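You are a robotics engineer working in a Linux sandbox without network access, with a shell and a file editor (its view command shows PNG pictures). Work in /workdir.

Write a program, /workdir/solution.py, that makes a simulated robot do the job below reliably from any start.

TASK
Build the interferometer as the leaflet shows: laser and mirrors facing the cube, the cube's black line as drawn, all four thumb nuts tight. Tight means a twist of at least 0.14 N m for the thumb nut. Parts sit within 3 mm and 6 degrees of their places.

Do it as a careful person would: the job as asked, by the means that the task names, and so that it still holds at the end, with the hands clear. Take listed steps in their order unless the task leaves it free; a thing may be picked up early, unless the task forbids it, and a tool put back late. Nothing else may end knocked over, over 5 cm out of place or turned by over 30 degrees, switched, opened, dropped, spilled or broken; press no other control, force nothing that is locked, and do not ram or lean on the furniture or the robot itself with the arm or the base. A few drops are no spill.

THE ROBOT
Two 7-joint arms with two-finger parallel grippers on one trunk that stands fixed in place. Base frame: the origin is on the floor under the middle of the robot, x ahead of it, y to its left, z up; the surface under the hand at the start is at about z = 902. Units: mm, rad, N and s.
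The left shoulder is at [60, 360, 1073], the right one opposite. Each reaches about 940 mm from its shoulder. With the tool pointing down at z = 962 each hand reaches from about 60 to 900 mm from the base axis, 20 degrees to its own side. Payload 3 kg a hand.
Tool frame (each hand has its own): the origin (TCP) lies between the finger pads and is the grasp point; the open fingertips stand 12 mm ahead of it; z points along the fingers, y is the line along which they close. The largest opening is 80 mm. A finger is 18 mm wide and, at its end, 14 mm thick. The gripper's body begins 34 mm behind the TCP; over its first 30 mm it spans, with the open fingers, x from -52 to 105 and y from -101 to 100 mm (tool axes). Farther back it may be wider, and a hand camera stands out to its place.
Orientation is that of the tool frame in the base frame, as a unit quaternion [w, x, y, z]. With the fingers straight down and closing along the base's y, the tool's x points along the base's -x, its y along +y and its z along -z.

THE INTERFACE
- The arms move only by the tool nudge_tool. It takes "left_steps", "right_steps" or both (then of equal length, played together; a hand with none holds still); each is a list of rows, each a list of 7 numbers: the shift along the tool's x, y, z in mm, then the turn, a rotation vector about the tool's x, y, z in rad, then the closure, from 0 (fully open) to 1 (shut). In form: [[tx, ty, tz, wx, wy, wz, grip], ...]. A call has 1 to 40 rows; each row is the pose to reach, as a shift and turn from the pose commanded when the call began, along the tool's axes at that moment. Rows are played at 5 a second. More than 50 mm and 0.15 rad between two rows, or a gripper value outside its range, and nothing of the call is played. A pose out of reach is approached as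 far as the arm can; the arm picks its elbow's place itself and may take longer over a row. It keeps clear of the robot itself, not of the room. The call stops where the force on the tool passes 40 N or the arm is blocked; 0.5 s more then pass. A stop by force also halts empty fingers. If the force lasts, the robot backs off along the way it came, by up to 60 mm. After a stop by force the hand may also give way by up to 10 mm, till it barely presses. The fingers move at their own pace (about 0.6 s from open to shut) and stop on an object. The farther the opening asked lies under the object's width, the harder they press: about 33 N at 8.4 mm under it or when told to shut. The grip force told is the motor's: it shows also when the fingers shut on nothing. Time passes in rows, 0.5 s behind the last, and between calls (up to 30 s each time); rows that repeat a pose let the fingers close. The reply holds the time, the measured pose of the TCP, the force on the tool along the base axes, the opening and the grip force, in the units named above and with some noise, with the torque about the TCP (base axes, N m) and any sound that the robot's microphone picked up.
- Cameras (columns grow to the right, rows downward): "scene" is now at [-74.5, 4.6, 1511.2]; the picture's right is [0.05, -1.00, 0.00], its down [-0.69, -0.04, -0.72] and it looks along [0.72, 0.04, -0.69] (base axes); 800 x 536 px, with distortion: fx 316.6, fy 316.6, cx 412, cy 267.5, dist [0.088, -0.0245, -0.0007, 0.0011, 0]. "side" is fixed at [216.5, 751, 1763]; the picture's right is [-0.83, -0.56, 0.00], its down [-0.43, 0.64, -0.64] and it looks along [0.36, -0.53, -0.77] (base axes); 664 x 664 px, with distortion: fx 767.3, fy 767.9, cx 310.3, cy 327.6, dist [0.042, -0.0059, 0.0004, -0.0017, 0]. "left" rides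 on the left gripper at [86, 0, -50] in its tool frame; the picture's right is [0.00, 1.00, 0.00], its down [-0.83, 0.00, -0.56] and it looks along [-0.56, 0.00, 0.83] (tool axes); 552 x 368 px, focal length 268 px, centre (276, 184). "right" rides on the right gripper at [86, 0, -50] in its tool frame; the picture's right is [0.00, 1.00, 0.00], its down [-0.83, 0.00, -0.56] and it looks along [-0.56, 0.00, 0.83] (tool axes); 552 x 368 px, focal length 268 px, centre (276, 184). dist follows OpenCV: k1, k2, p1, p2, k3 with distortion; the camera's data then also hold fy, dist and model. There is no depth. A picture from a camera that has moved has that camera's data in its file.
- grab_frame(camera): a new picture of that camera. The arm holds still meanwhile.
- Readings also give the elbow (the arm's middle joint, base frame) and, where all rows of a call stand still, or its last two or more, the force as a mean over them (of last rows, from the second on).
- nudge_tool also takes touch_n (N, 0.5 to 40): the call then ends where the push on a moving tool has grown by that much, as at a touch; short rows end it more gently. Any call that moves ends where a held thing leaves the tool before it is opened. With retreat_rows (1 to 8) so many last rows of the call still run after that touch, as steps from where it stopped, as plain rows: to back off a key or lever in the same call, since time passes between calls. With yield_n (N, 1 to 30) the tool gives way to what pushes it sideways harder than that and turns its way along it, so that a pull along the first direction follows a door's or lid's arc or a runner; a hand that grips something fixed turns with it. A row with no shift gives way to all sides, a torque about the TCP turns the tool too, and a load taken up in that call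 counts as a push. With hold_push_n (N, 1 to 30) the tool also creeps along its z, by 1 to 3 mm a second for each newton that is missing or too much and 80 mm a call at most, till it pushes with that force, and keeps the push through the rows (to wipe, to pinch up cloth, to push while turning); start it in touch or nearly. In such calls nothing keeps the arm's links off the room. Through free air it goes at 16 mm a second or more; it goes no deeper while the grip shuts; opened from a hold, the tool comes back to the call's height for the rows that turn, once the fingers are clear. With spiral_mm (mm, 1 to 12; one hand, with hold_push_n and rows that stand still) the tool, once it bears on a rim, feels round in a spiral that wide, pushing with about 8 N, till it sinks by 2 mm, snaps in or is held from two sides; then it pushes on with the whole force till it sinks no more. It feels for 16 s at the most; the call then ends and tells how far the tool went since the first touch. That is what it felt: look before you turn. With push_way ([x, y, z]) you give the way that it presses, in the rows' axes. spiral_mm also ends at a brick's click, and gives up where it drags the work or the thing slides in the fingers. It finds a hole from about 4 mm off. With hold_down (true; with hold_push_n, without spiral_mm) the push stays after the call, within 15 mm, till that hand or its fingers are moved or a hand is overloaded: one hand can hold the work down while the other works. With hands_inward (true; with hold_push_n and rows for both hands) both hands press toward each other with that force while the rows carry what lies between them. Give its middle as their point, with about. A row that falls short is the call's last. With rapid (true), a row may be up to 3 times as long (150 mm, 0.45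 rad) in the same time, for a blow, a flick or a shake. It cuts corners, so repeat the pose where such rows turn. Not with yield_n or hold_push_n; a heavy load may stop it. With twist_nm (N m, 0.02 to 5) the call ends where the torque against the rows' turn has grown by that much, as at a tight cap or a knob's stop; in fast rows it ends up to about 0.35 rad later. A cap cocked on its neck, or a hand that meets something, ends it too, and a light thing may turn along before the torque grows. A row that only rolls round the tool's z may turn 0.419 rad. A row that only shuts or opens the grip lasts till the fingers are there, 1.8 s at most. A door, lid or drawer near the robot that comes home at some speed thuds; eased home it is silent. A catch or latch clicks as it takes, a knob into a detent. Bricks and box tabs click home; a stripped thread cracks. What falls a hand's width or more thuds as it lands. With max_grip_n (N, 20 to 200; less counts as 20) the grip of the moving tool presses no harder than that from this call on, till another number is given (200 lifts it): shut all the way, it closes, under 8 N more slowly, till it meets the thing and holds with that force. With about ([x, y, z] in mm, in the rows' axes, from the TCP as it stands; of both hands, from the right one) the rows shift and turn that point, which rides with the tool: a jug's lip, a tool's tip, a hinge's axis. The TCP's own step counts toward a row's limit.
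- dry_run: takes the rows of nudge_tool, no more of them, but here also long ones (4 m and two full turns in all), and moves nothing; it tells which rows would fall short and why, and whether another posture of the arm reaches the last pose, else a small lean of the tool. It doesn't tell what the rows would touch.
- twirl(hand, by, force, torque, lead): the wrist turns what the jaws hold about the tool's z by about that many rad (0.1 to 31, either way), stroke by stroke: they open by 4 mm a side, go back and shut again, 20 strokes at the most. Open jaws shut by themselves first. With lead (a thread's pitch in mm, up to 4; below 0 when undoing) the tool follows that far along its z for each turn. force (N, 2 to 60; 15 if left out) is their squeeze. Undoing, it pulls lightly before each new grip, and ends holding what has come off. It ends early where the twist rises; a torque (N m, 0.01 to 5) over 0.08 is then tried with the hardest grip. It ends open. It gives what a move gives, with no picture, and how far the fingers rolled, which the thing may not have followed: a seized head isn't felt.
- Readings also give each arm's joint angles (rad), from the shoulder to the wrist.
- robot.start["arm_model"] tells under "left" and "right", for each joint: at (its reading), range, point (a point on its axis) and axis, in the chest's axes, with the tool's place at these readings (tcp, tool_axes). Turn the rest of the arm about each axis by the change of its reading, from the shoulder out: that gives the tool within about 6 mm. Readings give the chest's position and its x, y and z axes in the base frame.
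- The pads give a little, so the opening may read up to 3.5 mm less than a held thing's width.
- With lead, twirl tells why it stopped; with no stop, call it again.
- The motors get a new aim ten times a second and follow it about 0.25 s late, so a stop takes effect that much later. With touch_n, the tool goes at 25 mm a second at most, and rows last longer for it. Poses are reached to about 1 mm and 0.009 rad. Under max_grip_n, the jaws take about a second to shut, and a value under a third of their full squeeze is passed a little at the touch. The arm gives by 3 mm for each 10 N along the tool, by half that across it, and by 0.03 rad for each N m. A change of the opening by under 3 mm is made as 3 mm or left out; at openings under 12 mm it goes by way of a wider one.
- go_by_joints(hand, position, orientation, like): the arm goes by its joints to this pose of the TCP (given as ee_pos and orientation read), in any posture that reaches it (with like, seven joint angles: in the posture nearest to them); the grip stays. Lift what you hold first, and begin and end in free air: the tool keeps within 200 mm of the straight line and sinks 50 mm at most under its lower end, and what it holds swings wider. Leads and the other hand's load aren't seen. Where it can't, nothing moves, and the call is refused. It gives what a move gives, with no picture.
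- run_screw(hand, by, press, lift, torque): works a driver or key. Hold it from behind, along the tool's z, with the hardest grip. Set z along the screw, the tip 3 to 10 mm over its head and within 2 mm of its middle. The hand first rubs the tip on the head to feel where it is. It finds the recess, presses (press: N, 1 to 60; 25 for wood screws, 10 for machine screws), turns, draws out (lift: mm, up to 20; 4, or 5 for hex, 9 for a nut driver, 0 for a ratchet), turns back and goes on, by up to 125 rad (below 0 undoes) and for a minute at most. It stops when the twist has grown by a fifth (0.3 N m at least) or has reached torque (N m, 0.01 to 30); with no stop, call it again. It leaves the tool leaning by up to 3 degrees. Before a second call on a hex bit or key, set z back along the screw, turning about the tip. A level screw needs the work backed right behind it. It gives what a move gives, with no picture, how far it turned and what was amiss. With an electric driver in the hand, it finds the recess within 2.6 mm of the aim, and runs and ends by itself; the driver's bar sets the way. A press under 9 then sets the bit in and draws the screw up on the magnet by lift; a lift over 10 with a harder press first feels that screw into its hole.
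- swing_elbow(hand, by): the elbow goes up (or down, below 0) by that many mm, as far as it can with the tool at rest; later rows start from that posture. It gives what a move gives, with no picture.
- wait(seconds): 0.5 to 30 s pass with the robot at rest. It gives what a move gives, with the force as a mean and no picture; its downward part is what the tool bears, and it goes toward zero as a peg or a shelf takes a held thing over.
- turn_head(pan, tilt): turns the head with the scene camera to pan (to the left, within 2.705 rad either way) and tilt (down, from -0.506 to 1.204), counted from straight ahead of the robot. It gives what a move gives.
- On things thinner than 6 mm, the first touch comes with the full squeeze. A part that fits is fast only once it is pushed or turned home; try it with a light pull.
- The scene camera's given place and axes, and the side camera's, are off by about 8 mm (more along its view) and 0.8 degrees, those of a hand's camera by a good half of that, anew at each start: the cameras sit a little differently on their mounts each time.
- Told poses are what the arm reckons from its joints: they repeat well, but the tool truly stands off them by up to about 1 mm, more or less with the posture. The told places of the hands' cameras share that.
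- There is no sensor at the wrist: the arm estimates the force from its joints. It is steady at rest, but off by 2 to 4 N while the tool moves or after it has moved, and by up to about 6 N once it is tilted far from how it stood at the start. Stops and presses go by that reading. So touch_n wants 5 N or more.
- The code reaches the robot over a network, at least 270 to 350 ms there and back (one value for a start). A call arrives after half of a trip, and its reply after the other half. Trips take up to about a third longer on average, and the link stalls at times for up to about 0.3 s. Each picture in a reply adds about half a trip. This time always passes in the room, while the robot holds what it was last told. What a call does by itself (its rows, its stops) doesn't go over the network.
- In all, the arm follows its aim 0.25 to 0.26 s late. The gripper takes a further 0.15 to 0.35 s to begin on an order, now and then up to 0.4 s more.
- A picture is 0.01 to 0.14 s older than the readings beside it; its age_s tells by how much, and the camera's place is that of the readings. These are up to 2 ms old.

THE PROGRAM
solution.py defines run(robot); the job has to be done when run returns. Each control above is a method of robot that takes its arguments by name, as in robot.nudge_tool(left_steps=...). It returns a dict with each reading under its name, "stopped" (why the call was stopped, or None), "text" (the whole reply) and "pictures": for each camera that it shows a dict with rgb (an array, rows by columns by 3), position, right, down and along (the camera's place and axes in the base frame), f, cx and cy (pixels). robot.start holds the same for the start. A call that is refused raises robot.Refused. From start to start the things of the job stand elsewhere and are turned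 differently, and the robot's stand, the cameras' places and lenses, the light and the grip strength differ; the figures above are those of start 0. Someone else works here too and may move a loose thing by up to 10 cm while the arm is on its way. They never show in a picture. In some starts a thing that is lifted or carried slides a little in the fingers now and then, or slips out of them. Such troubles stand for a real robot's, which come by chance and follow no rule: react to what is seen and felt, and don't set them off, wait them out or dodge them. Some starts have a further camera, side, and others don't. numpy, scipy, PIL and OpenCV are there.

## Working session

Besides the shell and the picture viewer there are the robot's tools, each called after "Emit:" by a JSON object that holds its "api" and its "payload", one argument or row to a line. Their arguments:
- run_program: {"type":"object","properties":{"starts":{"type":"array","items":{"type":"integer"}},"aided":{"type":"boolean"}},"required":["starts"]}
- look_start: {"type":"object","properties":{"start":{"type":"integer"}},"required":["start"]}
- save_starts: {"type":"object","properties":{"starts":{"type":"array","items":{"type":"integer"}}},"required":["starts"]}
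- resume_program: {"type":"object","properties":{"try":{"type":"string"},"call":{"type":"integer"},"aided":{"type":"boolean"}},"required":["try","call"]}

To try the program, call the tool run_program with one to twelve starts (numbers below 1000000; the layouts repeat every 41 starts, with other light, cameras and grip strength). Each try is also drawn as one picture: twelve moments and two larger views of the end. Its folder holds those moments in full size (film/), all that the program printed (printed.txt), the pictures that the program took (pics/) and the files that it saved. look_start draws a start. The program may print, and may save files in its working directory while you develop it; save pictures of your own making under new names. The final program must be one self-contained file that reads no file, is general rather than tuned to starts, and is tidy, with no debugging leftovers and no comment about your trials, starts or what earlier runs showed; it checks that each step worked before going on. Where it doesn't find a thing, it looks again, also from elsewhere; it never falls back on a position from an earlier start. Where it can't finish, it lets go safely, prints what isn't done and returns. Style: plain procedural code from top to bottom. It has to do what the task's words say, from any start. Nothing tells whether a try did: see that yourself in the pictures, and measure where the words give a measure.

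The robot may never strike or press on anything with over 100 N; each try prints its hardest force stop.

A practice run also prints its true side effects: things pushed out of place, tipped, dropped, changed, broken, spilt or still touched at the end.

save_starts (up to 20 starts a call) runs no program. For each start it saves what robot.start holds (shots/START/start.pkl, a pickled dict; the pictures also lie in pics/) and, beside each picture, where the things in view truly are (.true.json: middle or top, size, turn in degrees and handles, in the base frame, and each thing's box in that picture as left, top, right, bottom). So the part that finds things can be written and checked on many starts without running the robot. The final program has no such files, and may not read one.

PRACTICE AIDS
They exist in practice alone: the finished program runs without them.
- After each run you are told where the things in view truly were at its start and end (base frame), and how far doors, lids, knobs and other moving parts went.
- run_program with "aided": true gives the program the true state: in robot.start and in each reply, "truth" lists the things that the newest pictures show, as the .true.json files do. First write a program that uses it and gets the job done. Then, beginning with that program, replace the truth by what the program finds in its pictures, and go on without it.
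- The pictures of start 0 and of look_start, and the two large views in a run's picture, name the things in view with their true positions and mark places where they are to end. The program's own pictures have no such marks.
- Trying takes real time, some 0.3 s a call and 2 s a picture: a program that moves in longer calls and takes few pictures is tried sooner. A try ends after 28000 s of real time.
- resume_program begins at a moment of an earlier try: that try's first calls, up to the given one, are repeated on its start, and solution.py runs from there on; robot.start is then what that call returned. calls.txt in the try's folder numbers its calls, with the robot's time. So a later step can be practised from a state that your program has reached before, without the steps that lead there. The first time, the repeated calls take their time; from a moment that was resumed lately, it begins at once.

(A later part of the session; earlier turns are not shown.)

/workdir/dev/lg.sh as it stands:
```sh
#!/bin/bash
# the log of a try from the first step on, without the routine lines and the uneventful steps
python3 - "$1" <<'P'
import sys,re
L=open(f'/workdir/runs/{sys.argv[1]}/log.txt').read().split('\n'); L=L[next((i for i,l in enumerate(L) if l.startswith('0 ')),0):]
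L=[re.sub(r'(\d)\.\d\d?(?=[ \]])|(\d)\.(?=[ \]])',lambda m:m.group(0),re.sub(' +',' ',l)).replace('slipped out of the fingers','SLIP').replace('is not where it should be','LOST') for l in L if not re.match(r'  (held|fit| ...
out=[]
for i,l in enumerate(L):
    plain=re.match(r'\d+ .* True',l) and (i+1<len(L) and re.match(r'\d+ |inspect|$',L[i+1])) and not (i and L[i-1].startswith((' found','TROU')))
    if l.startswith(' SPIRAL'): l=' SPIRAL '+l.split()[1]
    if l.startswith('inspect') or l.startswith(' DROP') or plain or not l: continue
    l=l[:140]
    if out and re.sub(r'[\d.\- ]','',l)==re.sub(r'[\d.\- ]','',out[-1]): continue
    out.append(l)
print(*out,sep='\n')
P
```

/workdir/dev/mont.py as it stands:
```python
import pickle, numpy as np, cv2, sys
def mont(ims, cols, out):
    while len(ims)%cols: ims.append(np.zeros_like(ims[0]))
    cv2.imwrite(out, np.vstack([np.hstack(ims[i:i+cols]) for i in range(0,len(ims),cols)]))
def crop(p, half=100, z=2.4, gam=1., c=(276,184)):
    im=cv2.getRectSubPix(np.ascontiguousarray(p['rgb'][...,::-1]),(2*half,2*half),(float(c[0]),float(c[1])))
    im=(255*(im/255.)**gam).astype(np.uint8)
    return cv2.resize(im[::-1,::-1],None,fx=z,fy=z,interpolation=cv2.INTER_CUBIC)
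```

Emit:
{"api": "run_program", "payload": {
  "starts": [23,1,7,9,10,11,12,13,15,16,17,18]
}}

```text
start 23: the program ran to its end; ended at 2346 s after 850 calls; force stops 0; side effects: none; picture: runs/024_start23/film.png
truly, at the start (base frame, mm): cell mount middle [567.0, -331.0, 924.0], turned 71.0 degrees; cell mount middle [395.0, -219.0, 922.0], turned 56.0 degrees; mirror cell middle [664.0, -289.0, 933.0], turned -88.0 degrees; mirror cell middle [667.0, -344.0, 933.0], turned -88.0 degrees; lens cell middle [662.0, -234.0, 933.0], turned -88.0 degrees; lens holder middle [698.0, 331.0, 924.0], turned -120.0 degrees; prism table middle [552.0, 496.0, 918.0], turned 118.0 degrees; splitter cube middle [701.0, 452.0, 915.0], turned -93.0 degrees; viewing screen middle [633.0, 252.0, 936.0], turned 159.0 degrees; laser riser middle [480.0, 368.0, 917.0], turned -48.0 degrees; laser head middle [953.0, 409.0, 914.0], turned 59.0 degrees; clamp bridge middle [781.0, 359.0, 920.0], turned -104.0 degrees; thumb nut middle [430.0, 45.0, 910.0], turned -137.0 degrees; thumb nut middle [683.0, -456.0, 910.0], turned -108.0 degrees; thumb nut middle [498.0, -105.0, 910.0], turned -111.0 degrees; thumb nut middle [745.0, -338.0, 912.0], turned -57.0 degrees
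truly, at the end (base frame, mm): cell mount middle [738.0, 13.0, 934.0], turned 0.0 degrees; cell mount middle [635.0, -91.0, 934.0], turned -90.0 degrees; mirror cell middle [635.0, -62.0, 959.0], turned -90.0 degrees; mirror cell middle [710.0, 12.0, 959.0], turned 1.0 degrees; lens cell middle [634.0, 78.0, 959.0], turned -90.0 degrees; lens holder middle [635.0, 78.0, 934.0], turned -90.0 degrees; prism table middle [635.0, 12.0, 928.0], turned -90.0 degrees; splitter cube middle [634.0, 13.0, 952.0], turned -90.0 degrees; viewing screen middle [562.0, 13.0, 946.0], turned 90.0 degrees; laser riser middle [634.0, 160.0, 927.0], turned -90.0 degrees; laser head middle [635.0, 156.0, 952.0], turned -90.0 degrees; clamp bridge middle [635.0, 160.0, 956.0], turned -90.0 degrees; thumb nut middle [762.0, 13.0, 932.0], turned -91.0 degrees; thumb nut middle [612.0, 160.0, 985.0], turned -110.0 degrees; thumb nut middle [635.0, -114.0, 932.0], turned -92.0 degrees; thumb nut middle [659.0, 160.0, 985.0], turned -174.0 degrees
Trouble: the cell mount slipped out of the fingers.
Trouble: the cell mount is not where it should be.
Trouble: the thumb nut slipped out of the fingers.
Trouble: the thumb nut is not where it should be.
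Trouble: the thumb nut has shifted in the fingers.
The interferometer is built.

start 1: the program ran to its end; ended at 2057 s after 772 calls; force stops 0; side effects: none; picture: runs/024_start1/film.png
truly, at the start (base frame, mm): cell mount middle [348.0, -391.0, 922.0], turned -115.0 degrees; cell mount middle [850.0, -517.0, 922.0], turned 13.0 degrees; mirror cell middle [741.0, -359.0, 933.0], turned -86.0 degrees; mirror cell middle [745.0, -414.0, 933.0], turned -86.0 degrees; lens cell middle [737.0, -305.0, 933.0], turned -86.0 degrees; lens holder middle [500.0, 113.0, 922.0], turned 12.0 degrees; prism table middle [677.0, 185.0, 918.0], turned 108.0 degrees; splitter cube middle [814.0, 350.0, 914.0], turned 88.0 degrees; viewing screen middle [833.0, 431.0, 934.0], turned 137.0 degrees; laser riser middle [614.0, 290.0, 917.0], turned -82.0 degrees; laser head middle [865.0, 221.0, 914.0], turned 54.0 degrees; clamp bridge middle [739.0, 281.0, 920.0], turned 37.0 degrees; thumb nut middle [471.0, -201.0, 910.0], turned 80.0 degrees; thumb nut middle [575.0, -426.0, 912.0], turned 170.0 degrees; thumb nut middle [424.0, -165.0, 910.0], turned -9.0 degrees; thumb nut middle [741.0, -556.0, 910.0], turned -131.0 degrees
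truly, at the end (base frame, mm): cell mount middle [635.0, -190.0, 934.0], turned -90.0 degrees; cell mount middle [738.0, -87.0, 934.0], turned 0.0 degrees; mirror cell middle [635.0, -162.0, 959.0], turned -90.0 degrees; mirror cell middle [710.0, -86.0, 959.0], turned 0.0 degrees; lens cell middle [636.0, -23.0, 959.0], turned -89.0 degrees; lens holder middle [635.0, -22.0, 934.0], turned 91.0 degrees; prism table middle [635.0, -87.0, 928.0], turned -90.0 degrees; splitter cube middle [635.0, -88.0, 952.0], turned -89.0 degrees; viewing screen middle [562.0, -87.0, 946.0], turned 90.0 degrees; laser riser middle [635.0, 60.0, 927.0], turned -90.0 degrees; laser head middle [634.0, 56.0, 952.0], turned -90.0 degrees; clamp bridge middle [635.0, 60.0, 956.0], turned -90.0 degrees; thumb nut middle [658.0, 60.0, 985.0], turned 55.0 degrees; thumb nut middle [762.0, -87.0, 932.0], turned 132.0 degrees; thumb nut middle [611.0, 60.0, 985.0], turned 18.0 degrees; thumb nut middle [635.0, -214.0, 932.0], turned -126.0 degrees
Trouble: the laser riser slipped out of the fingers.
Trouble: the thumb nut slipped out of the fingers.
The interferometer is built.

start 7: the program ran to its end; ended at 2103 s after 795 calls; force stops 0; side effects: none; picture: runs/024_start7/film.png
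truly, at the start (base frame, mm): cell mount middle [513.0, -329.0, 922.0], turned -124.0 degrees; cell mount middle [521.0, -59.0, 922.0], turned -174.0 degrees; mirror cell middle [796.0, -266.0, 933.0], turned -87.0 degrees; mirror cell middle [798.0, -321.0, 933.0], turned -87.0 degrees; lens cell middle [793.0, -211.0, 933.0], turned -87.0 degrees; lens holder middle [693.0, 297.0, 924.0], turned -76.0 degrees; prism table middle [794.0, 327.0, 918.0], turned -4.0 degrees; splitter cube middle [538.0, 201.0, 913.0], turned 51.0 degrees; viewing screen middle [467.0, 369.0, 934.0], turned 83.0 degrees; laser riser middle [905.0, 421.0, 915.0], turned 160.0 degrees; laser head middle [922.0, 505.0, 914.0], turned 154.0 degrees; clamp bridge middle [625.0, 376.0, 920.0], turned 18.0 degrees; thumb nut middle [719.0, -264.0, 912.0], turned 103.0 degrees; thumb nut middle [601.0, -356.0, 912.0], turned -78.0 degrees; thumb nut middle [689.0, -447.0, 910.0], turned -19.0 degrees; thumb nut middle [677.0, -388.0, 912.0], turned -98.0 degrees
truly, at the end (base frame, mm): cell mount middle [685.0, -90.0, 934.0], turned -90.0 degrees; cell mount middle [788.0, 13.0, 934.0], turned 0.0 degrees; mirror cell middle [760.0, 13.0, 959.0], turned 0.0 degrees; mirror cell middle [685.0, -61.0, 959.0], turned -90.0 degrees; lens cell middle [686.0, 78.0, 959.0], turned -89.0 degrees; lens holder middle [685.0, 78.0, 934.0], turned -89.0 degrees; prism table middle [685.0, 13.0, 928.0], turned 90.0 degrees; splitter cube middle [686.0, 13.0, 952.0], turned 90.0 degrees; viewing screen middle [612.0, 13.0, 946.0], turned 90.0 degrees; laser riser middle [685.0, 160.0, 927.0], turned 90.0 degrees; laser head middle [686.0, 156.0, 952.0], turned -90.0 degrees; clamp bridge middle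 [685.0, 160.0, 956.0], turned -91.0 degrees; thumb nut middle [708.0, 160.0, 985.0], turned -89.0 degrees; thumb nut middle [812.0, 13.0, 932.0], turned -161.0 degrees; thumb nut middle [662.0, 160.0, 985.0], turned -48.0 degrees; thumb nut middle [685.0, -114.0, 932.0], turned -108.0 degrees
The interferometer is built.

start 9: the program ran to its end; ended at 2016 s after 717 calls; force stops 0; side effects: none; picture: runs/024_start9/film.png
truly, at the start (base frame, mm): cell mount middle [702.0, -471.0, 924.0], turned -170.0 degrees; cell mount middle [330.0, -343.0, 922.0], turned 24.0 degrees; mirror cell middle [606.0, -323.0, 933.0], turned -66.0 degrees; mirror cell middle [628.0, -373.0, 933.0], turned -66.0 degrees; lens cell middle [583.0, -272.0, 933.0], turned -66.0 degrees; lens holder middle [567.0, 294.0, 924.0], turned 44.0 degrees; prism table middle [646.0, 357.0, 918.0], turned -4.0 degrees; splitter cube middle [685.0, 189.0, 915.0], turned 18.0 degrees; viewing screen middle [416.0, 15.0, 934.0], turned 20.0 degrees; laser riser middle [597.0, 471.0, 917.0], turned -47.0 degrees; laser head middle [453.0, 354.0, 916.0], turned 75.0 degrees; clamp bridge middle [745.0, 137.0, 918.0], turned -179.0 degrees; thumb nut middle [493.0, -368.0, 912.0], turned -154.0 degrees; thumb nut middle [439.0, -77.0, 910.0], turned -137.0 degrees; thumb nut middle [393.0, -442.0, 910.0], turned -157.0 degrees; thumb nut middle [889.0, -352.0, 910.0], turned -9.0 degrees
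truly, at the end (base frame, mm): cell mount middle [689.0, -37.0, 934.0], turned 0.0 degrees; cell mount middle [585.0, -141.0, 934.0], turned -90.0 degrees; mirror cell middle [585.0, -112.0, 959.0], turned -90.0 degrees; mirror cell middle [660.0, -38.0, 959.0], turned 0.0 degrees; lens cell middle [585.0, 29.0, 959.0], turned -90.0 degrees; lens holder middle [585.0, 28.0, 934.0], turned -90.0 degrees; prism table middle [585.0, -37.0, 928.0], turned 90.0 degrees; splitter cube middle [586.0, -38.0, 952.0], turned -90.0 degrees; viewing screen middle [512.0, -37.0, 946.0], turned 90.0 degrees; laser riser middle [585.0, 111.0, 927.0], turned -90.0 degrees; laser head middle [585.0, 106.0, 952.0], turned -90.0 degrees; clamp bridge middle [585.0, 110.0, 956.0], turned 90.0 degrees; thumb nut middle [712.0, -37.0, 932.0], turned 154.0 degrees; thumb nut middle [585.0, -164.0, 932.0], turned -162.0 degrees; thumb nut middle [608.0, 110.0, 985.0], turned -129.0 degrees; thumb nut middle [561.0, 110.0, 985.0], turned 5.0 degrees
Trouble: the cell mount slipped out of the fingers.
The interferometer is built.

start 10: the program ran to its end; ended at 1969 s after 714 calls; force stops 0; side effects: none; picture: runs/024_start10/film.png
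truly, at the start (base frame, mm): cell mount middle [419.0, -491.0, 922.0], turned 14.0 degrees; cell mount middle [361.0, -342.0, 922.0], turned 110.0 degrees; mirror cell middle [693.0, -361.0, 933.0], turned -96.0 degrees; mirror cell middle [687.0, -416.0, 933.0], turned -96.0 degrees; lens cell middle [699.0, -306.0, 933.0], turned -96.0 degrees; lens holder middle [500.0, 378.0, 924.0], turned 69.0 degrees; prism table middle [827.0, 256.0, 916.0], turned 176.0 degrees; splitter cube middle [524.0, 191.0, 915.0], turned 167.0 degrees; viewing screen middle [895.0, 336.0, 934.0], turned -3.0 degrees; laser riser middle [599.0, 263.0, 917.0], turned 101.0 degrees; laser head middle [351.0, 267.0, 914.0], turned -51.0 degrees; clamp bridge middle [664.0, 356.0, 920.0], turned -102.0 degrees; thumb nut middle [562.0, -270.0, 912.0], turned 27.0 degrees; thumb nut middle [600.0, -493.0, 910.0], turned -36.0 degrees; thumb nut middle [624.0, -251.0, 912.0], turned -48.0 degrees; thumb nut middle [669.0, -497.0, 910.0], turned 57.0 degrees
truly, at the end (base frame, mm): cell mount middle [688.0, -37.0, 934.0], turned 0.0 degrees; cell mount middle [585.0, -141.0, 934.0], turned -89.0 degrees; mirror cell middle [585.0, -112.0, 959.0], turned -89.0 degrees; mirror cell middle [660.0, -37.0, 959.0], turned 0.0 degrees; lens cell middle [586.0, 29.0, 959.0], turned -90.0 degrees; lens holder middle [585.0, 28.0, 934.0], turned 90.0 degrees; prism table middle [585.0, -37.0, 928.0], turned 90.0 degrees; splitter cube middle [585.0, -38.0, 952.0], turned -90.0 degrees; viewing screen middle [512.0, -37.0, 946.0], turned 90.0 degrees; laser riser middle [585.0, 109.0, 927.0], turned 90.0 degrees; laser head middle [585.0, 105.0, 952.0], turned -90.0 degrees; clamp bridge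 middle [585.0, 110.0, 956.0], turned -90.0 degrees; thumb nut middle [609.0, 110.0, 985.0], turned 35.0 degrees; thumb nut middle [712.0, -37.0, 932.0], turned -67.0 degrees; thumb nut middle [562.0, 110.0, 985.0], turned -105.0 degrees; thumb nut middle [585.0, -164.0, 932.0], turned 59.0 degrees
The interferometer is built.

start 11: the program ran to its end; ended at 1966 s after 740 calls; force stops 0; side effects: none; picture: runs/024_start11/film.png
truly, at the start (base frame, mm): cell mount middle [545.0, -323.0, 924.0], turned 118.0 degrees; cell mount middle [444.0, -342.0, 924.0], turned -103.0 degrees; mirror cell middle [668.0, -267.0, 933.0], turned -79.0 degrees; mirror cell middle [678.0, -321.0, 933.0], turned -79.0 degrees; lens cell middle [658.0, -213.0, 933.0], turned -79.0 degrees; lens holder middle [515.0, 543.0, 922.0], turned -101.0 degrees; prism table middle [525.0, 266.0, 918.0], turned -177.0 degrees; splitter cube middle [444.0, 224.0, 913.0], turned -156.0 degrees; viewing screen middle [361.0, 339.0, 934.0], turned 174.0 degrees; laser riser middle [539.0, 416.0, 917.0], turned 121.0 degrees; laser head middle [687.0, 334.0, 916.0], turned 1.0 degrees; clamp bridge middle [597.0, 294.0, 920.0], turned -125.0 degrees; thumb nut middle [626.0, -391.0, 912.0], turned 102.0 degrees; thumb nut middle [421.0, -95.0, 910.0], turned 65.0 degrees; thumb nut middle [810.0, -204.0, 910.0], turned 65.0 degrees; thumb nut middle [558.0, -198.0, 912.0], turned 136.0 degrees
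truly, at the end (base frame, mm): cell mount middle [585.0, -91.0, 934.0], turned -90.0 degrees; cell mount middle [689.0, 13.0, 934.0], turned 0.0 degrees; mirror cell middle [585.0, -62.0, 959.0], turned -90.0 degrees; mirror cell middle [660.0, 13.0, 959.0], turned 0.0 degrees; lens cell middle [586.0, 79.0, 959.0], turned -89.0 degrees; lens holder middle [585.0, 78.0, 934.0], turned -90.0 degrees; prism table middle [585.0, 12.0, 928.0], turned 90.0 degrees; splitter cube middle [585.0, 12.0, 952.0], turned 90.0 degrees; viewing screen middle [512.0, 13.0, 946.0], turned 90.0 degrees; laser riser middle [585.0, 160.0, 927.0], turned 90.0 degrees; laser head middle [585.0, 155.0, 952.0], turned -90.0 degrees; clamp bridge middle [586.0, 160.0, 956.0], turned -90.0 degrees; thumb nut middle [585.0, -114.0, 932.0], turned 102.0 degrees; thumb nut middle [712.0, 13.0, 932.0], turned -11.0 degrees; thumb nut middle [561.0, 160.0, 985.0], turned 1.0 degrees; thumb nut middle [608.0, 160.0, 985.0], turned 157.0 degrees
Trouble: the laser head slipped out of the fingers.
The interferometer is built.

start 12: the program ran to its end; ended at 1998 s after 774 calls; force stops 0; side effects: none; picture: runs/024_start12/film.png
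truly, at the start (base frame, mm): cell mount middle [545.0, -374.0, 924.0], turned -31.0 degrees; cell mount middle [421.0, -533.0, 924.0], turned 162.0 degrees; mirror cell middle [647.0, -448.0, 933.0], turned -95.0 degrees; mirror cell middle [643.0, -503.0, 933.0], turned -95.0 degrees; lens cell middle [652.0, -393.0, 933.0], turned -95.0 degrees; lens holder middle [610.0, 160.0, 924.0], turned -105.0 degrees; prism table middle [336.0, 41.0, 916.0], turned 128.0 degrees; splitter cube middle [699.0, 213.0, 915.0], turned -44.0 degrees; viewing screen middle [365.0, 182.0, 934.0], turned 102.0 degrees; laser riser middle [811.0, 367.0, 915.0], turned -110.0 degrees; laser head middle [625.0, 257.0, 916.0], turned -72.0 degrees; clamp bridge middle [917.0, 204.0, 918.0], turned 63.0 degrees; thumb nut middle [416.0, -106.0, 910.0], turned -56.0 degrees; thumb nut middle [379.0, -325.0, 910.0], turned -128.0 degrees; thumb nut middle [624.0, -310.0, 912.0], turned -18.0 degrees; thumb nut middle [545.0, -448.0, 912.0], turned 108.0 degrees
truly, at the end (base frame, mm): cell mount middle [688.0, -137.0, 934.0], turned 0.0 degrees; cell mount middle [585.0, -241.0, 934.0], turned -90.0 degrees; mirror cell middle [585.0, -212.0, 959.0], turned -90.0 degrees; mirror cell middle [660.0, -136.0, 959.0], turned 0.0 degrees; lens cell middle [584.0, -71.0, 959.0], turned -90.0 degrees; lens holder middle [585.0, -72.0, 934.0], turned -90.0 degrees; prism table middle [585.0, -137.0, 928.0], turned 90.0 degrees; splitter cube middle [585.0, -138.0, 952.0], turned -90.0 degrees; viewing screen middle [512.0, -137.0, 946.0], turned 90.0 degrees; laser riser middle [585.0, 10.0, 927.0], turned -90.0 degrees; laser head middle [585.0, 5.0, 952.0], turned -90.0 degrees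; clamp bridge middle [586.0, 10.0, 956.0], turned -91.0 degrees; thumb nut middle [585.0, -264.0, 932.0], turned -110.0 degrees; thumb nut middle [561.0, 10.0, 985.0], turned -111.0 degrees; thumb nut middle [608.0, 10.0, 985.0], turned -38.0 degrees; thumb nut middle [712.0, -137.0, 932.0], turned 99.0 degrees
The interferometer is built.

start 13: the program ran to its end; ended at 2125 s after 837 calls; force stops 0; side effects: none; picture: runs/024_start13/film.png
truly, at the start (base frame, mm): cell mount middle [391.0, 172.0, 922.0], turned 121.0 degrees; cell mount middle [839.0, -340.0, 922.0], turned -24.0 degrees; mirror cell middle [680.0, -223.0, 933.0], turned -71.0 degrees; mirror cell middle [697.0, -275.0, 933.0], turned -71.0 degrees; lens cell middle [662.0, -171.0, 933.0], turned -71.0 degrees; lens holder middle [663.0, 373.0, 924.0], turned -16.0 degrees; prism table middle [523.0, 415.0, 918.0], turned 88.0 degrees; splitter cube middle [509.0, 284.0, 915.0], turned 12.0 degrees; viewing screen middle [608.0, 340.0, 936.0], turned -77.0 degrees; laser riser middle [624.0, 471.0, 917.0], turned 128.0 degrees; laser head middle [829.0, 465.0, 914.0], turned 59.0 degrees; clamp bridge middle [489.0, 517.0, 920.0], turned -95.0 degrees; thumb nut middle [532.0, -157.0, 912.0], turned -110.0 degrees; thumb nut middle [611.0, -372.0, 910.0], turned -8.0 degrees; thumb nut middle [365.0, -9.0, 910.0], turned -79.0 degrees; thumb nut middle [346.0, -237.0, 910.0], turned 99.0 degrees
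truly, at the end (base frame, mm): cell mount middle [688.0, 62.0, 934.0], turned 0.0 degrees; cell mount middle [585.0, -40.0, 934.0], turned -90.0 degrees; mirror cell middle [660.0, 62.0, 959.0], turned 0.0 degrees; mirror cell middle [586.0, -12.0, 959.0], turned -90.0 degrees; lens cell middle [586.0, 129.0, 959.0], turned -90.0 degrees; lens holder middle [586.0, 128.0, 934.0], turned -90.0 degrees; prism table middle [585.0, 63.0, 928.0], turned 90.0 degrees; splitter cube middle [586.0, 63.0, 952.0], turned -90.0 degrees; viewing screen middle [512.0, 63.0, 946.0], turned -90.0 degrees; laser riser middle [585.0, 210.0, 927.0], turned 90.0 degrees; laser head middle [585.0, 206.0, 952.0], turned -89.0 degrees; clamp bridge middle [585.0, 211.0, 956.0], turned -90.0 degrees; thumb nut middle [585.0, -64.0, 932.0], turned -111.0 degrees; thumb nut middle [609.0, 210.0, 985.0], turned 34.0 degrees; thumb nut middle [712.0, 63.0, 932.0], turned -23.0 degrees; thumb nut middle [562.0, 210.0, 985.0], turned -62.0 degrees
Trouble: the right hand did not arrive (no room for the arm).
Trouble: the thumb nut has shifted in the fingers.
The interferometer is built.

start 15: the program ran to its end; ended at 2000 s after 753 calls; force stops 0; side effects: none; picture: runs/024_start15/film.png
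truly, at the start (base frame, mm): cell mount middle [883.0, -341.0, 922.0], turned 61.0 degrees; cell mount middle [548.0, -352.0, 924.0], turned 61.0 degrees; mirror cell middle [661.0, -333.0, 933.0], turned -91.0 degrees; mirror cell middle [659.0, -388.0, 933.0], turned -91.0 degrees; lens cell middle [662.0, -278.0, 933.0], turned -91.0 degrees; lens holder middle [435.0, -48.0, 922.0], turned 170.0 degrees; prism table middle [362.0, 207.0, 916.0], turned -128.0 degrees; splitter cube middle [640.0, 492.0, 913.0], turned 130.0 degrees; viewing screen middle [510.0, 216.0, 936.0], turned -168.0 degrees; laser riser middle [670.0, 309.0, 917.0], turned -63.0 degrees; laser head middle [627.0, 189.0, 916.0], turned -150.0 degrees; clamp bridge middle [576.0, 293.0, 920.0], turned -92.0 degrees; thumb nut middle [449.0, 73.0, 910.0], turned -64.0 degrees; thumb nut middle [375.0, -78.0, 910.0], turned 56.0 degrees; thumb nut middle [341.0, -224.0, 910.0], turned 152.0 degrees; thumb nut middle [795.0, -265.0, 910.0], turned 145.0 degrees
truly, at the end (base frame, mm): cell mount middle [585.0, -141.0, 934.0], turned -90.0 degrees; cell mount middle [688.0, -37.0, 934.0], turned 0.0 degrees; mirror cell middle [585.0, -112.0, 959.0], turned -90.0 degrees; mirror cell middle [660.0, -37.0, 959.0], turned 0.0 degrees; lens cell middle [584.0, 27.0, 959.0], turned -90.0 degrees; lens holder middle [585.0, 28.0, 934.0], turned 90.0 degrees; prism table middle [585.0, -37.0, 928.0], turned 90.0 degrees; splitter cube middle [586.0, -38.0, 952.0], turned 90.0 degrees; viewing screen middle [512.0, -37.0, 946.0], turned 90.0 degrees; laser riser middle [585.0, 110.0, 927.0], turned -90.0 degrees; laser head middle [585.0, 106.0, 952.0], turned -90.0 degrees; clamp bridge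 middle [585.0, 110.0, 956.0], turned -90.0 degrees; thumb nut middle [585.0, -164.0, 932.0], turned -54.0 degrees; thumb nut middle [712.0, -37.0, 932.0], turned 14.0 degrees; thumb nut middle [609.0, 110.0, 985.0], turned -161.0 degrees; thumb nut middle [561.0, 110.0, 985.0], turned 74.0 degrees
Trouble: the lens holder is not where it should be.
The interferometer is built.

start 16: the program ran to its end; ended at 2045 s after 768 calls; force stops 0; side effects: none; picture: runs/024_start16/film.png
truly, at the start (base frame, mm): cell mount middle [425.0, -236.0, 922.0], turned -100.0 degrees; cell mount middle [593.0, -407.0, 924.0], turned 55.0 degrees; mirror cell middle [774.0, -386.0, 933.0], turned -82.0 degrees; mirror cell middle [782.0, -440.0, 933.0], turned -82.0 degrees; lens cell middle [766.0, -332.0, 933.0], turned -82.0 degrees; lens holder middle [940.0, 394.0, 922.0], turned 40.0 degrees; prism table middle [913.0, 299.0, 916.0], turned 19.0 degrees; splitter cube middle [606.0, 160.0, 915.0], turned 12.0 degrees; viewing screen middle [669.0, 318.0, 936.0], turned 48.0 degrees; laser riser middle [816.0, 278.0, 917.0], turned -105.0 degrees; laser head middle [691.0, 221.0, 916.0], turned -77.0 degrees; clamp bridge middle [501.0, 250.0, 918.0], turned -18.0 degrees; thumb nut middle [605.0, -282.0, 912.0], turned 145.0 degrees; thumb nut middle [502.0, -143.0, 910.0], turned 65.0 degrees; thumb nut middle [490.0, -225.0, 910.0], turned 117.0 degrees; thumb nut middle [441.0, -462.0, 910.0], turned 64.0 degrees
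truly, at the end (base frame, mm): cell mount middle [686.0, -190.0, 934.0], turned -90.0 degrees; cell mount middle [788.0, -87.0, 934.0], turned 0.0 degrees; mirror cell middle [686.0, -161.0, 959.0], turned -90.0 degrees; mirror cell middle [760.0, -88.0, 959.0], turned 0.0 degrees; lens cell middle [685.0, -22.0, 959.0], turned -91.0 degrees; lens holder middle [685.0, -22.0, 934.0], turned 90.0 degrees; prism table middle [685.0, -87.0, 928.0], turned 90.0 degrees; splitter cube middle [686.0, -87.0, 952.0], turned -90.0 degrees; viewing screen middle [612.0, -87.0, 946.0], turned 90.0 degrees; laser riser middle [684.0, 61.0, 927.0], turned 90.0 degrees; laser head middle [685.0, 56.0, 952.0], turned -90.0 degrees; clamp bridge middle [685.0, 60.0, 956.0], turned -89.0 degrees; thumb nut middle [685.0, -214.0, 932.0], turned 139.0 degrees; thumb nut middle [812.0, -87.0, 932.0], turned 4.0 degrees; thumb nut middle [662.0, 60.0, 985.0], turned 88.0 degrees; thumb nut middle [708.0, 60.0, 985.0], turned 91.0 degrees
The interferometer is built.

start 17: the program ran to its end; ended at 2057 s after 781 calls; force stops 0; side effects: none; picture: runs/024_start17/film.png
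truly, at the start (base frame, mm): cell mount middle [417.0, -45.0, 922.0], turned 5.0 degrees; cell mount middle [391.0, -296.0, 922.0], turned 84.0 degrees; mirror cell middle [639.0, -251.0, 933.0], turned -104.0 degrees; mirror cell middle [626.0, -305.0, 933.0], turned -104.0 degrees; lens cell middle [653.0, -198.0, 933.0], turned -104.0 degrees; lens holder middle [393.0, 128.0, 922.0], turned -86.0 degrees; prism table middle [454.0, 402.0, 918.0], turned -99.0 degrees; splitter cube middle [612.0, 323.0, 915.0], turned 178.0 degrees; viewing screen middle [575.0, 551.0, 936.0], turned -120.0 degrees; laser riser middle [757.0, 429.0, 917.0], turned -136.0 degrees; laser head middle [555.0, 413.0, 916.0], turned 41.0 degrees; clamp bridge middle [474.0, 475.0, 920.0], turned 26.0 degrees; thumb nut middle [419.0, 174.0, 910.0], turned -178.0 degrees; thumb nut middle [666.0, -99.0, 910.0], turned -8.0 degrees; thumb nut middle [800.0, -350.0, 910.0], turned -147.0 degrees; thumb nut middle [509.0, -203.0, 912.0], turned -86.0 degrees
truly, at the end (base frame, mm): cell mount middle [688.0, 63.0, 934.0], turned 0.0 degrees; cell mount middle [585.0, -41.0, 934.0], turned -90.0 degrees; mirror cell middle [586.0, -12.0, 959.0], turned -89.0 degrees; mirror cell middle [660.0, 63.0, 959.0], turned 1.0 degrees; lens cell middle [585.0, 127.0, 959.0], turned -90.0 degrees; lens holder middle [585.0, 127.0, 934.0], turned -90.0 degrees; prism table middle [585.0, 63.0, 928.0], turned 90.0 degrees; splitter cube middle [586.0, 62.0, 952.0], turned -90.0 degrees; viewing screen middle [512.0, 62.0, 946.0], turned 90.0 degrees; laser riser middle [585.0, 210.0, 927.0], turned 90.0 degrees; laser head middle [584.0, 206.0, 952.0], turned -90.0 degrees; clamp bridge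 middle [585.0, 210.0, 956.0], turned -90.0 degrees; thumb nut middle [712.0, 63.0, 932.0], turned -131.0 degrees; thumb nut middle [609.0, 210.0, 985.0], turned -13.0 degrees; thumb nut middle [562.0, 210.0, 985.0], turned 177.0 degrees; thumb nut middle [585.0, -64.0, 932.0], turned -108.0 degrees
Trouble: the laser head is not where it should be.
The interferometer is built.

start 18: the program ran to its end; ended at 2370 s after 863 calls; force stops 0; side effects: none; picture: runs/024_start18/film.png
truly, at the start (base frame, mm): cell mount middle [732.0, -406.0, 924.0], turned 70.0 degrees; cell mount middle [471.0, -213.0, 922.0], turned 167.0 degrees; mirror cell middle [810.0, -337.0, 933.0], turned -90.0 degrees; mirror cell middle [810.0, -392.0, 933.0], turned -90.0 degrees; lens cell middle [810.0, -282.0, 933.0], turned -90.0 degrees; lens holder middle [625.0, 501.0, 922.0], turned 56.0 degrees; prism table middle [517.0, 346.0, 916.0], turned 133.0 degrees; splitter cube middle [727.0, 239.0, 915.0], turned -149.0 degrees; viewing screen middle [469.0, 124.0, 934.0], turned 153.0 degrees; laser riser middle [654.0, 321.0, 917.0], turned -88.0 degrees; laser head middle [950.0, 319.0, 914.0], turned 152.0 degrees; clamp bridge middle [857.0, 270.0, 920.0], turned -115.0 degrees; thumb nut middle [636.0, -249.0, 912.0], turned 48.0 degrees; thumb nut middle [718.0, -256.0, 912.0], turned 132.0 degrees; thumb nut middle [609.0, -412.0, 912.0], turned 71.0 degrees; thumb nut middle [660.0, -367.0, 912.0], turned -84.0 degrees
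truly, at the end (base frame, mm): cell mount middle [685.0, -140.0, 934.0], turned -90.0 degrees; cell mount middle [788.0, -37.0, 934.0], turned 0.0 degrees; mirror cell middle [685.0, -111.0, 959.0], turned -90.0 degrees; mirror cell middle [760.0, -37.0, 959.0], turned 0.0 degrees; lens cell middle [686.0, 28.0, 959.0], turned -90.0 degrees; lens holder middle [685.0, 28.0, 934.0], turned -90.0 degrees; prism table middle [685.0, -37.0, 928.0], turned 90.0 degrees; splitter cube middle [686.0, -38.0, 952.0], turned -90.0 degrees; viewing screen middle [612.0, -37.0, 946.0], turned 90.0 degrees; laser riser middle [686.0, 110.0, 927.0], turned -90.0 degrees; laser head middle [685.0, 106.0, 952.0], turned -90.0 degrees; clamp bridge middle [685.0, 110.0, 956.0], turned -90.0 degrees; thumb nut middle [812.0, -37.0, 932.0], turned -18.0 degrees; thumb nut middle [708.0, 110.0, 985.0], turned 115.0 degrees; thumb nut middle [685.0, -164.0, 932.0], turned 63.0 degrees; thumb nut middle [661.0, 110.0, 985.0], turned -98.0 degrees
Trouble: the cell mount is not where it should be.
Trouble: the nut is not tight yet.
Trouble: the nut is not tight yet.
Trouble: the viewing screen is not where it should be.
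The interferometer is built.
```

```bash
cd /workdir; for s in 23 13 18; do echo "=== $s"; dev/lg.sh 024_start$s; done; ls runs/024_start18 | grep -v "^k\|^w"; grep -h "twirl" runs/024_start*/log.txt | cut -c1-150 | awk '{print}' | grep -v "rose to the torque" | head -20
```

```text
=== 23
0 cell mount right True 0.76 48.0 [-28.75 0. 36.4 ] tilts [1. 0.] 
TROUBLE (0,): the cell mount SLIP 59 [-128.2 413.5 321.2] [ 75.7 -1.5 106.9]
 at seat 0.16 False [103.5 0.1 5.7 -0.1 0.8 -0.2]
 found cell mount 0.92 [ 57.7 -14.2 3. -15.1 7.4 -51.5]
0 cell mount left True 0.87 48.0 [-28.75 0. 30.5 ] tilts [16. 0.] 
TROUBLE (0,): the cell mount LOST 79 [48.2 13.1 32.9] [-128.6 -440.1 319.9]
 at seat 0.18 False [103.7 0.1 11.7 -0.1 -0.1 0.1]
 found cell mount 0.9 [ 59.4 -15.9 -1.4 0.3 0.3 -70.5]
0 cell mount left True 0.74 48.0 [-28.75 0. 36.4 ] tilts [0. 0.] 
3 thumb nut right True 0.59 22.0 [-3. 0. 18.] tilts [2. 0.] 
TROUBLE (3,): the thumb nut SLIP 252 [-128.1 412.9 320.9] [ -41. -456.9 31.5]
 found thumb nut 0.86 [ 2.7 -460.6 -12.4 -0.6 -0.8 -2.3]
3 thumb nut right True 0.59 22.0 [-3. 0. 18.] tilts [1. 0.] 
TROUBLE (3,): the thumb nut LOST 272 [-128. 412.8 320.8] [ 0.5 -464.3 5.9]
 found thumb nut 0.91 [ 33.7 -503.3 -12.8 -1. -0.7 4.8]
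3 thumb nut right True 0.61 22.0 [-3. 0. 18.] tilts [2. 0.] 
5 mirror cell right True 0.43 9.0 [ 0. 0. 43.] tilts [1. 0.] 
 SLID 60 0.74 [ 3.5 0.3 -3.1 0.1 -2.4 0.2]
9 laser head left False 2.6 71.3 [ 3.85 2.38 19.83] tilts [54. 52.] 
12 thumb nut right True 0.79 22.0 [-3. 0. 18.] tilts [1. 0.] 
TROUBLE (12,): the thumb nut has shifted in the fingers 669 [-128.5 414. 320.6] [-23.4 143.8 143.2]
12 thumb nut left True 0.59 22.0 [-3. 0. 18.] tilts [2. 0.] 
 SPIRAL 15.72
stopped in row 2 (left hand): it sank and bears again, or is held from two sides; the commanded pose is now the measured one [-1.44 0.62 10.
=== 13
4 mirror cell right True 0.39 9.0 [ 0. 0. 43.] tilts [1. 0.] 
TROUBLE (4,): the right hand did not arrive (no room for the arm) 317 [-78.1 363.5 321.8] [ 15.1 -380.4 179.2]
4 mirror cell right True 0.4 9.0 [ 0. 0. 43.] tilts [1. 0.] 
 SLID 41 0.72 [-4.8 -0. 3.3 -0.4 3.8 0. ]
 SPIRAL 21.41
stopped in row 2 (right hand): it sank and bears again, or is held from two sides; the commanded pose is now the measured one [-0.34 0.2 24.
5 mirror cell right True 0.61 40.0 [ 0. 0. 45.4] tilts [1. 0.] 
 SPIRAL 23.87
stopped in row 2 (right hand): it sank and bears again, or is held from two sides; the commanded pose is now the measured one [-2.32 0.08 24
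6 prism table left False 2.3 33.0 [ 0. 0. 19.] tilts [1. 0.] 
11 thumb nut right True 1.08 22.0 [ 3.39 0. 17.97] tilts [5. 7.] 
TROUBLE (11,): the thumb nut has shifted in the fingers 555 [-78.8 363. 322.1] [ 21.1 144.2 144.3]
11 thumb nut left True 0.6 22.0 [-3. 0. 18.] tilts [4. 0.] 
 SPIRAL 15.68
stopped in row 2 (left hand): it sank and bears again, or is held from two sides; the commanded pose is now the measured one [-1.26 0.16 10.
=== 18
0 cell mount right True 0.85 48.0 [-28.75 0. 22.75] tilts [1. 0.] 
TROUBLE (0,): the cell mount LOST 51 [-176.7 465. 320.4] [ 35.1 -395. 85.5]
 found cell mount 0.92 [ 34.6 -340.8 -10.9 -0.4 0.3 66. ]
0 cell mount right True 0.88 48.0 [-28.75 0. 22.75] tilts [0. 0.] 
3 thumb nut right True 0.57 22.0 [-3. 0. 18.] tilts [1. 0.] 
 twirl None 34.0 [ 0.5 0.4 0.4 -0.1 -0.3 29. ] 
TROUBLE (3,): the nut is not tight yet 331 [-176.9 464.8 320.3] [ -1.2 -125.6 91.4]
 twirl None 33.0 [ 0.1 0.2 -0.2 0.1 -0.1 28.6] 
7 splitter cube left True 0.47 25.4 [ 0. 0. 21.05] tilts [1. 0.] 
 SPIRAL 3.19
stopped in row 2 (left hand): it sank and bears again, or is held from two sides; the commanded pose is now the measured one [-0.69 -0.81 0.
 SLID 61 0.86 [ 0.4 0.1 2.1 -0. -1.2 -0.1]
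8 laser riser left True 0.82 59.0 [34. 0. 16.] tilts [0. 0.] 
 SPIRAL 29.18
9 laser head left False 2.37 28.0 [21.5 0. 28.6] tilts [31. 30.] 
12 thumb nut right True 0.77 22.0 [-3. 0. 18.] tilts [1. 0.] 
 SPIRAL 15.07
stopped in row 2 (right hand): it sank and bears again, or is held from two sides; the commanded pose is now the measured one [-0.83 -0.33 1
 twirl None 33.0 [-0. 0.1 -0.3 0.2 0.2 28.8] 
TROUBLE (12,): the nut is not tight yet 748 [-176. 466.6 320.1] [-22.4 147.3 144. ]
13 lens holder left True 0.7 48.0 [ 0.39 0. 39.14] tilts [6. 8.] 
15 viewing screen left True 0.4 4.0 [ 0. 0. 39.75] tilts [0. 0.] 
TROUBLE (15,): the viewing screen LOST 818 [-214.5 162.4 88.1] [-181. -388.8 320.7]
 found viewing screen 0.75 [-215.5 162.4 -11.1 -0. -0.4 153.3]
15 viewing screen right True 0.41 4.0 [-0. 0. 39.75] tilts [0. 0.] 
calls.txt
film
film.png
log.txt
pics
printed.txt
solution.py
  twirl None 32.8 [ 1.7 -0.4 -0.2  0.  -0.  28.9] 
  twirl None 34.0 [ 0.5  0.4  0.4 -0.1 -0.3 29. ] 
  twirl None 34.0 [ 0.   0.1 -0.2  0.  -0.1 28.8] 
  twirl None 33.0 [-0.4 -0.4 -0.1 -0.  -0.2 28.7] 
  twirl None 33.0 [-0.2 -0.2 -0.3  0.  -0.1 28.8] 
  twirl None 33.0 [ 0.1  0.2 -0.2  0.1 -0.1 28.6] 
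  twirl None 33.0 [ 0.3  0.3  0.4 -0.  -0.1 28.7] 
  twirl None 33.0 [-0.   0.1 -0.3  0.2  0.2 28.8] 
  twirl None 33.0 [-0.2 -0.  -0.   0.   0.3 28.2] 
  twirl None 33.0 [ 0.5  0.3 -0.2  0.   0.1 27.4] 
  twirl None 33.0 [-0.   0.1 -0.3  0.   0.1 27.4] 
```

```bash
cd /workdir; grep -n -B9 -A3 "not tight yet" runs/024_start18/log.txt | cut -c1-200; grep -c SPIRAL runs/024_start*/log.txt
```

```text
68-  gap 5.64 [-0.1, 0.4, 0.4]
69-  fit 37 0.81 123.0 [-0.3  0.1 -0.  -0.3 -0.8 -0. ]
70-  strokes right 1.7 0.07
71-  target 38 0.98 118.0 [-0.42  0.88 -0.48] [-0.  0.  0.  0. -0.  0.]
72-  twirl None 34.0 [ 0.5  0.4  0.4 -0.1 -0.3 29. ] 
73-  twirl None 34.0 [ 0.   0.1 -0.2  0.  -0.1 28.8] 
74-  twirl None 33.0 [-0.4 -0.4 -0.1 -0.  -0.2 28.7] 
75-  twirl None 33.0 [-0.2 -0.2 -0.3  0.  -0.1 28.8] 
76-  fit 39 0.79 110.0 [-0.   0.  -0.4 -0.5 -0.8  0. ]
77:TROUBLE (3,): the nut is not tight yet 331 [-176.9  464.8  320.3] [  -1.2 -125.6   91.4]
78-  strokes right 1.7 0.07
79-  target 40 1.0 118.0 [-0.24  0.99 -0.32] [-0.  0.  0.  0. -0.  0.]
80-  twirl None 33.0 [ 0.1  0.2 -0.2  0.1 -0.1 28.6] 
--
202-  gap 4.67 [0.6, -1.0, 0.3]
203-  fit 94 0.81 123.0 [ 0.4 -0.2 -0.5  0.2 -1.  -0.2]
204-  strokes right 2.3 0.07
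205-  target 95 0.98 112.0 [ 1.1   0.5  -0.07] [ 0.  0.  0.  0. -0.  0.]
206-  twirl None 33.0 [-0.   0.1 -0.3  0.2  0.2 28.8] 
207-  twirl None 33.0 [-0.2 -0.  -0.   0.   0.3 28.2] 
208-  twirl None 33.0 [ 0.5  0.3 -0.2  0.   0.1 27.4] 
209-  twirl None 33.0 [-0.   0.1 -0.3  0.   0.1 27.4] 
210-  fit 96 0.71 110.0 [ 0.  -0.  -1.4  1.4  1.6 -1.3]
211:TROUBLE (12,): the nut is not tight yet 748 [-176.   466.6  320.1] [-22.4 147.3 144. ]
212-  strokes right 2.3 0.07
213-  target 97 0.99 113.0 [ 0.62  0.44 -0.45] [ 0.  0.  0.  0. -0.  0.]
214-  twirl the twist at the wrist rose to the torque asked for 32.6 [ 0.2 -0.5  0.5  0.1  0.   3.8] 
runs/024_start1/log.txt:0
runs/024_start10/log.txt:1
runs/024_start11/log.txt:1
runs/024_start12/log.txt:0
runs/024_start13/log.txt:3
runs/024_start15/log.txt:3
runs/024_start16/log.txt:1
runs/024_start17/log.txt:2
runs/024_start18/log.txt:3
runs/024_start23/log.txt:1
runs/024_start7/log.txt:3
runs/024_start9/log.txt:0
```

```bash
cd /workdir; grep -n -B16 -A2 "has shifted" runs/024_start23/log.txt | cut -c1-120; grep -n -B16 -A2 "has shifted" runs/024_start13/log.txt | cut -c1-120; grep -il "crack" runs/024*/calls.txt; head -5 runs/024_start18/calls.txt | cut -c1-300; cat dev/mk.py
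```

```text
179-  held 20.8 0.84 100.0 [-0.6  0.8 -0.  -0.  -0.3 -0. ]
180-  held 20.8 0.75 100.0 [-0.1 -0.  -0.   0.1  0.4 -0. ]
181-  held 20.8 0.81 102.0 [-0.1  0.1  0.1  0.  -0.  -0. ]
182-  target 95 0.93 281.0 [-0.03  0.79 -0.75] [ 0. -0.  0.  0. -0.  0.]
183-   lower stopped in row 15 (right hand): the force on the tool changed by as much as was asked; the commanded pose n
184-  gap 6.54 [0.6, -1.1, 1.3]
185-  fit 96 0.6 126.0 [-0.2  0.3 -0.4  0.2  0.3  0.2]
186-  strokes left 2.4 0.09
187-  target 97 0.89 234.0 [ 1.21 -0.75 -0.29] [-0.  0.  0. -0.  0.  0.]
188-  twirl the twist at the wrist rose to the torque asked for 32.6 [-0.7  0.4 -0.5 -0.   0.  26.9] 
189-  fit 98 0.7 109.0 [ 0.  -0.  -0.3  0.3  0.3  0. ]
190-12 thumb nut right True 0.79 22.0 [-3.  0. 18.] tilts [1. 0.]  
191-  fit 99 0.78 120.0 [-0.8  0.7 -0.2 -0.  -1.7  6.4]
192-  fit 100 0.62 247.0 [ 0.6 -0.3 -0.2  0.4 -1.4 -0.4]
193-  held 21.1 0.41 97.0 [ 0.   0.3  0.  -0.  -0.  -0. ]
194-  held 20.8 0.39 97.0 [-0.1  0.2 -0.1 -0.1 -0.3 -0. ]
195:TROUBLE (12,): the thumb nut has shifted in the fingers 669 [-128.5  414.   320.6] [-23.4 143.8 143.2]
196-  fit 102 0.89 123.0 [-0.9  0.6  0.   0.7  1.4  5. ]
197-12 thumb nut left True 0.59 22.0 [-3.  0. 18.] tilts [2. 0.]  
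148-  fit 72 0.97 140.0 [-1.4 -0.3  0.7 -0.6  0.2  0.6]
149-  ways 8.0 [-0. -0.  0. 23.] [23] green
150-10 clamp bridge left True 0.35 62.0 [ 0.   0.  27.4] tilts [1. 0.]  
151-  fit 73 0.94 221.0 [-1.   0.1 -0.3 -0.1  1.2 -0.1]
152-  fit 74 0.87 429.0 [ 0.  -0.2  0.2 -0.4  0.1  0.3]
153-  held 61.9 0.72 166.0 [-0.3 -0.   0.  -0.2  0.1  0. ]
154-  held 61.9 0.77 167.0 [ 0.1 -0.   0.  -0.1 -0.1  0. ]
155-  held 61.9 0.78 167.0 [ 0.1 -0.1 -0.1 -0.1 -0.  -0.2]
156-  target 76 0.89 456.0 [ 0.62 -0.49 -0.54] [-0. -0.  0. -0.  0.  0.]
157-  gap 0.21 [0.9, -0.8, -1.3]
158-  fit 77 0.9 160.0 [-0.6 -0.5 -0.2  0.   1.2 -0.1]
159-11 thumb nut right True 1.08 22.0 [ 3.39  0.   17.97] tilts [5. 7.]  
160-  fit 78 0.71 117.0 [-1.2 -0.8 -0.1  1.   1.1  0.7]
161-  fit 79 0.7 244.0 [ 0.3  0.2 -1.1  0.2  0.2  5.4]
162-  held 21.2 0.44 99.0 [-0.3  0.1 -0.   0.   0.1  0. ]
163-  held 21.2 0.37 99.0 [-0.3  0.1 -0.1 -0.  -0.2  0. ]
164:TROUBLE (11,): the thumb nut has shifted in the fingers 555 [-78.8 363.  322.1] [ 21.1 144.2 144.3]
165-  fit 81 0.68 119.0 [ 0.3 -1.1 -0.5 -0.3 -0.7  8.8]
166-11 thumb nut left True 0.6 22.0 [-3.  0. 18.] tilts [4. 0.]  
1 3.8 s nudge_tool
2 7.7 s nudge_tool
3 8.0 s grab_frame
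4 12.2 s nudge_tool
5 12.5 s grab_frame
import sys,glob,cv2,numpy as np
from mont import mont
d=glob.glob(f'/workdir/runs/{sys.argv[1]}')[0]; z=float(sys.argv[2]); cols=int(sys.argv[3]); ims=[]
for k in sys.argv[4:]:
    f=glob.glob(f'{d}/k{int(k):03d}_*')[0]; im=cv2.imread(f)
    if z<0: im=im[int(im.shape[0]*.25):, int(im.shape[1]*.22):int(im.shape[1]*.78)]
    im=cv2.resize(im,None,fx=abs(z),fy=abs(z),interpolation=cv2.INTER_AREA); cv2.putText(im,f.split('/')[-1][:-4],(5,18),0,.6,(0,255,255),2); ims.append(im)
mont(ims,cols,'/workdir/v/a.png')
```

```bash
cd /workdir/dev; python3 mk.py 024_start23 0.7 2 99 100 101 102; cp ../v/a.png ../v/b.png; python3 mk.py 024_start13 0.7 2 78 79 80 81; ls ../runs/024_start13/pics | sed -n 1,200p | tr '\n' ' ' | cut -c1-600; grep -n "^55[0-9] " ../runs/024_start13/calls.txt
```

```text
000_left.json 000_left.png 000_right.json 000_right.png 000_scene.json 000_scene.png 000_side.json 000_side.png 004_left.json 004_left.png 006_left.json 006_left.png 010_left.json 010_left.png 013_left.json 013_left.png 016_left.json 016_left.png 021_left.json 021_left.png 024_left.json 024_left.png 026_left.json 026_left.png 029_left.json 029_left.png 031_left.json 031_left.png 034_left.json 034_left.png 038_right.json 038_right.png 040_right.json 040_right.png 043_right.json 043_right.png 045_right.json 045_right.png 049_right.json 049_right.png 053_right.json 053_right.png 056_right.json 05
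550:550 1341.5 s go_by_joints
551:551 1342.8 s go_by_joints
552:552 1344.0 s go_by_joints
553:553 1345.3 s go_by_joints
554:554 1346.6 s go_by_joints
555:555 1346.9 s grab_frame
556:556 1348.1 s nudge_tool
557:557 1350.2 s go_by_joints
558:558 1351.5 s go_by_joints
559:559 1352.8 s go_by_joints
```

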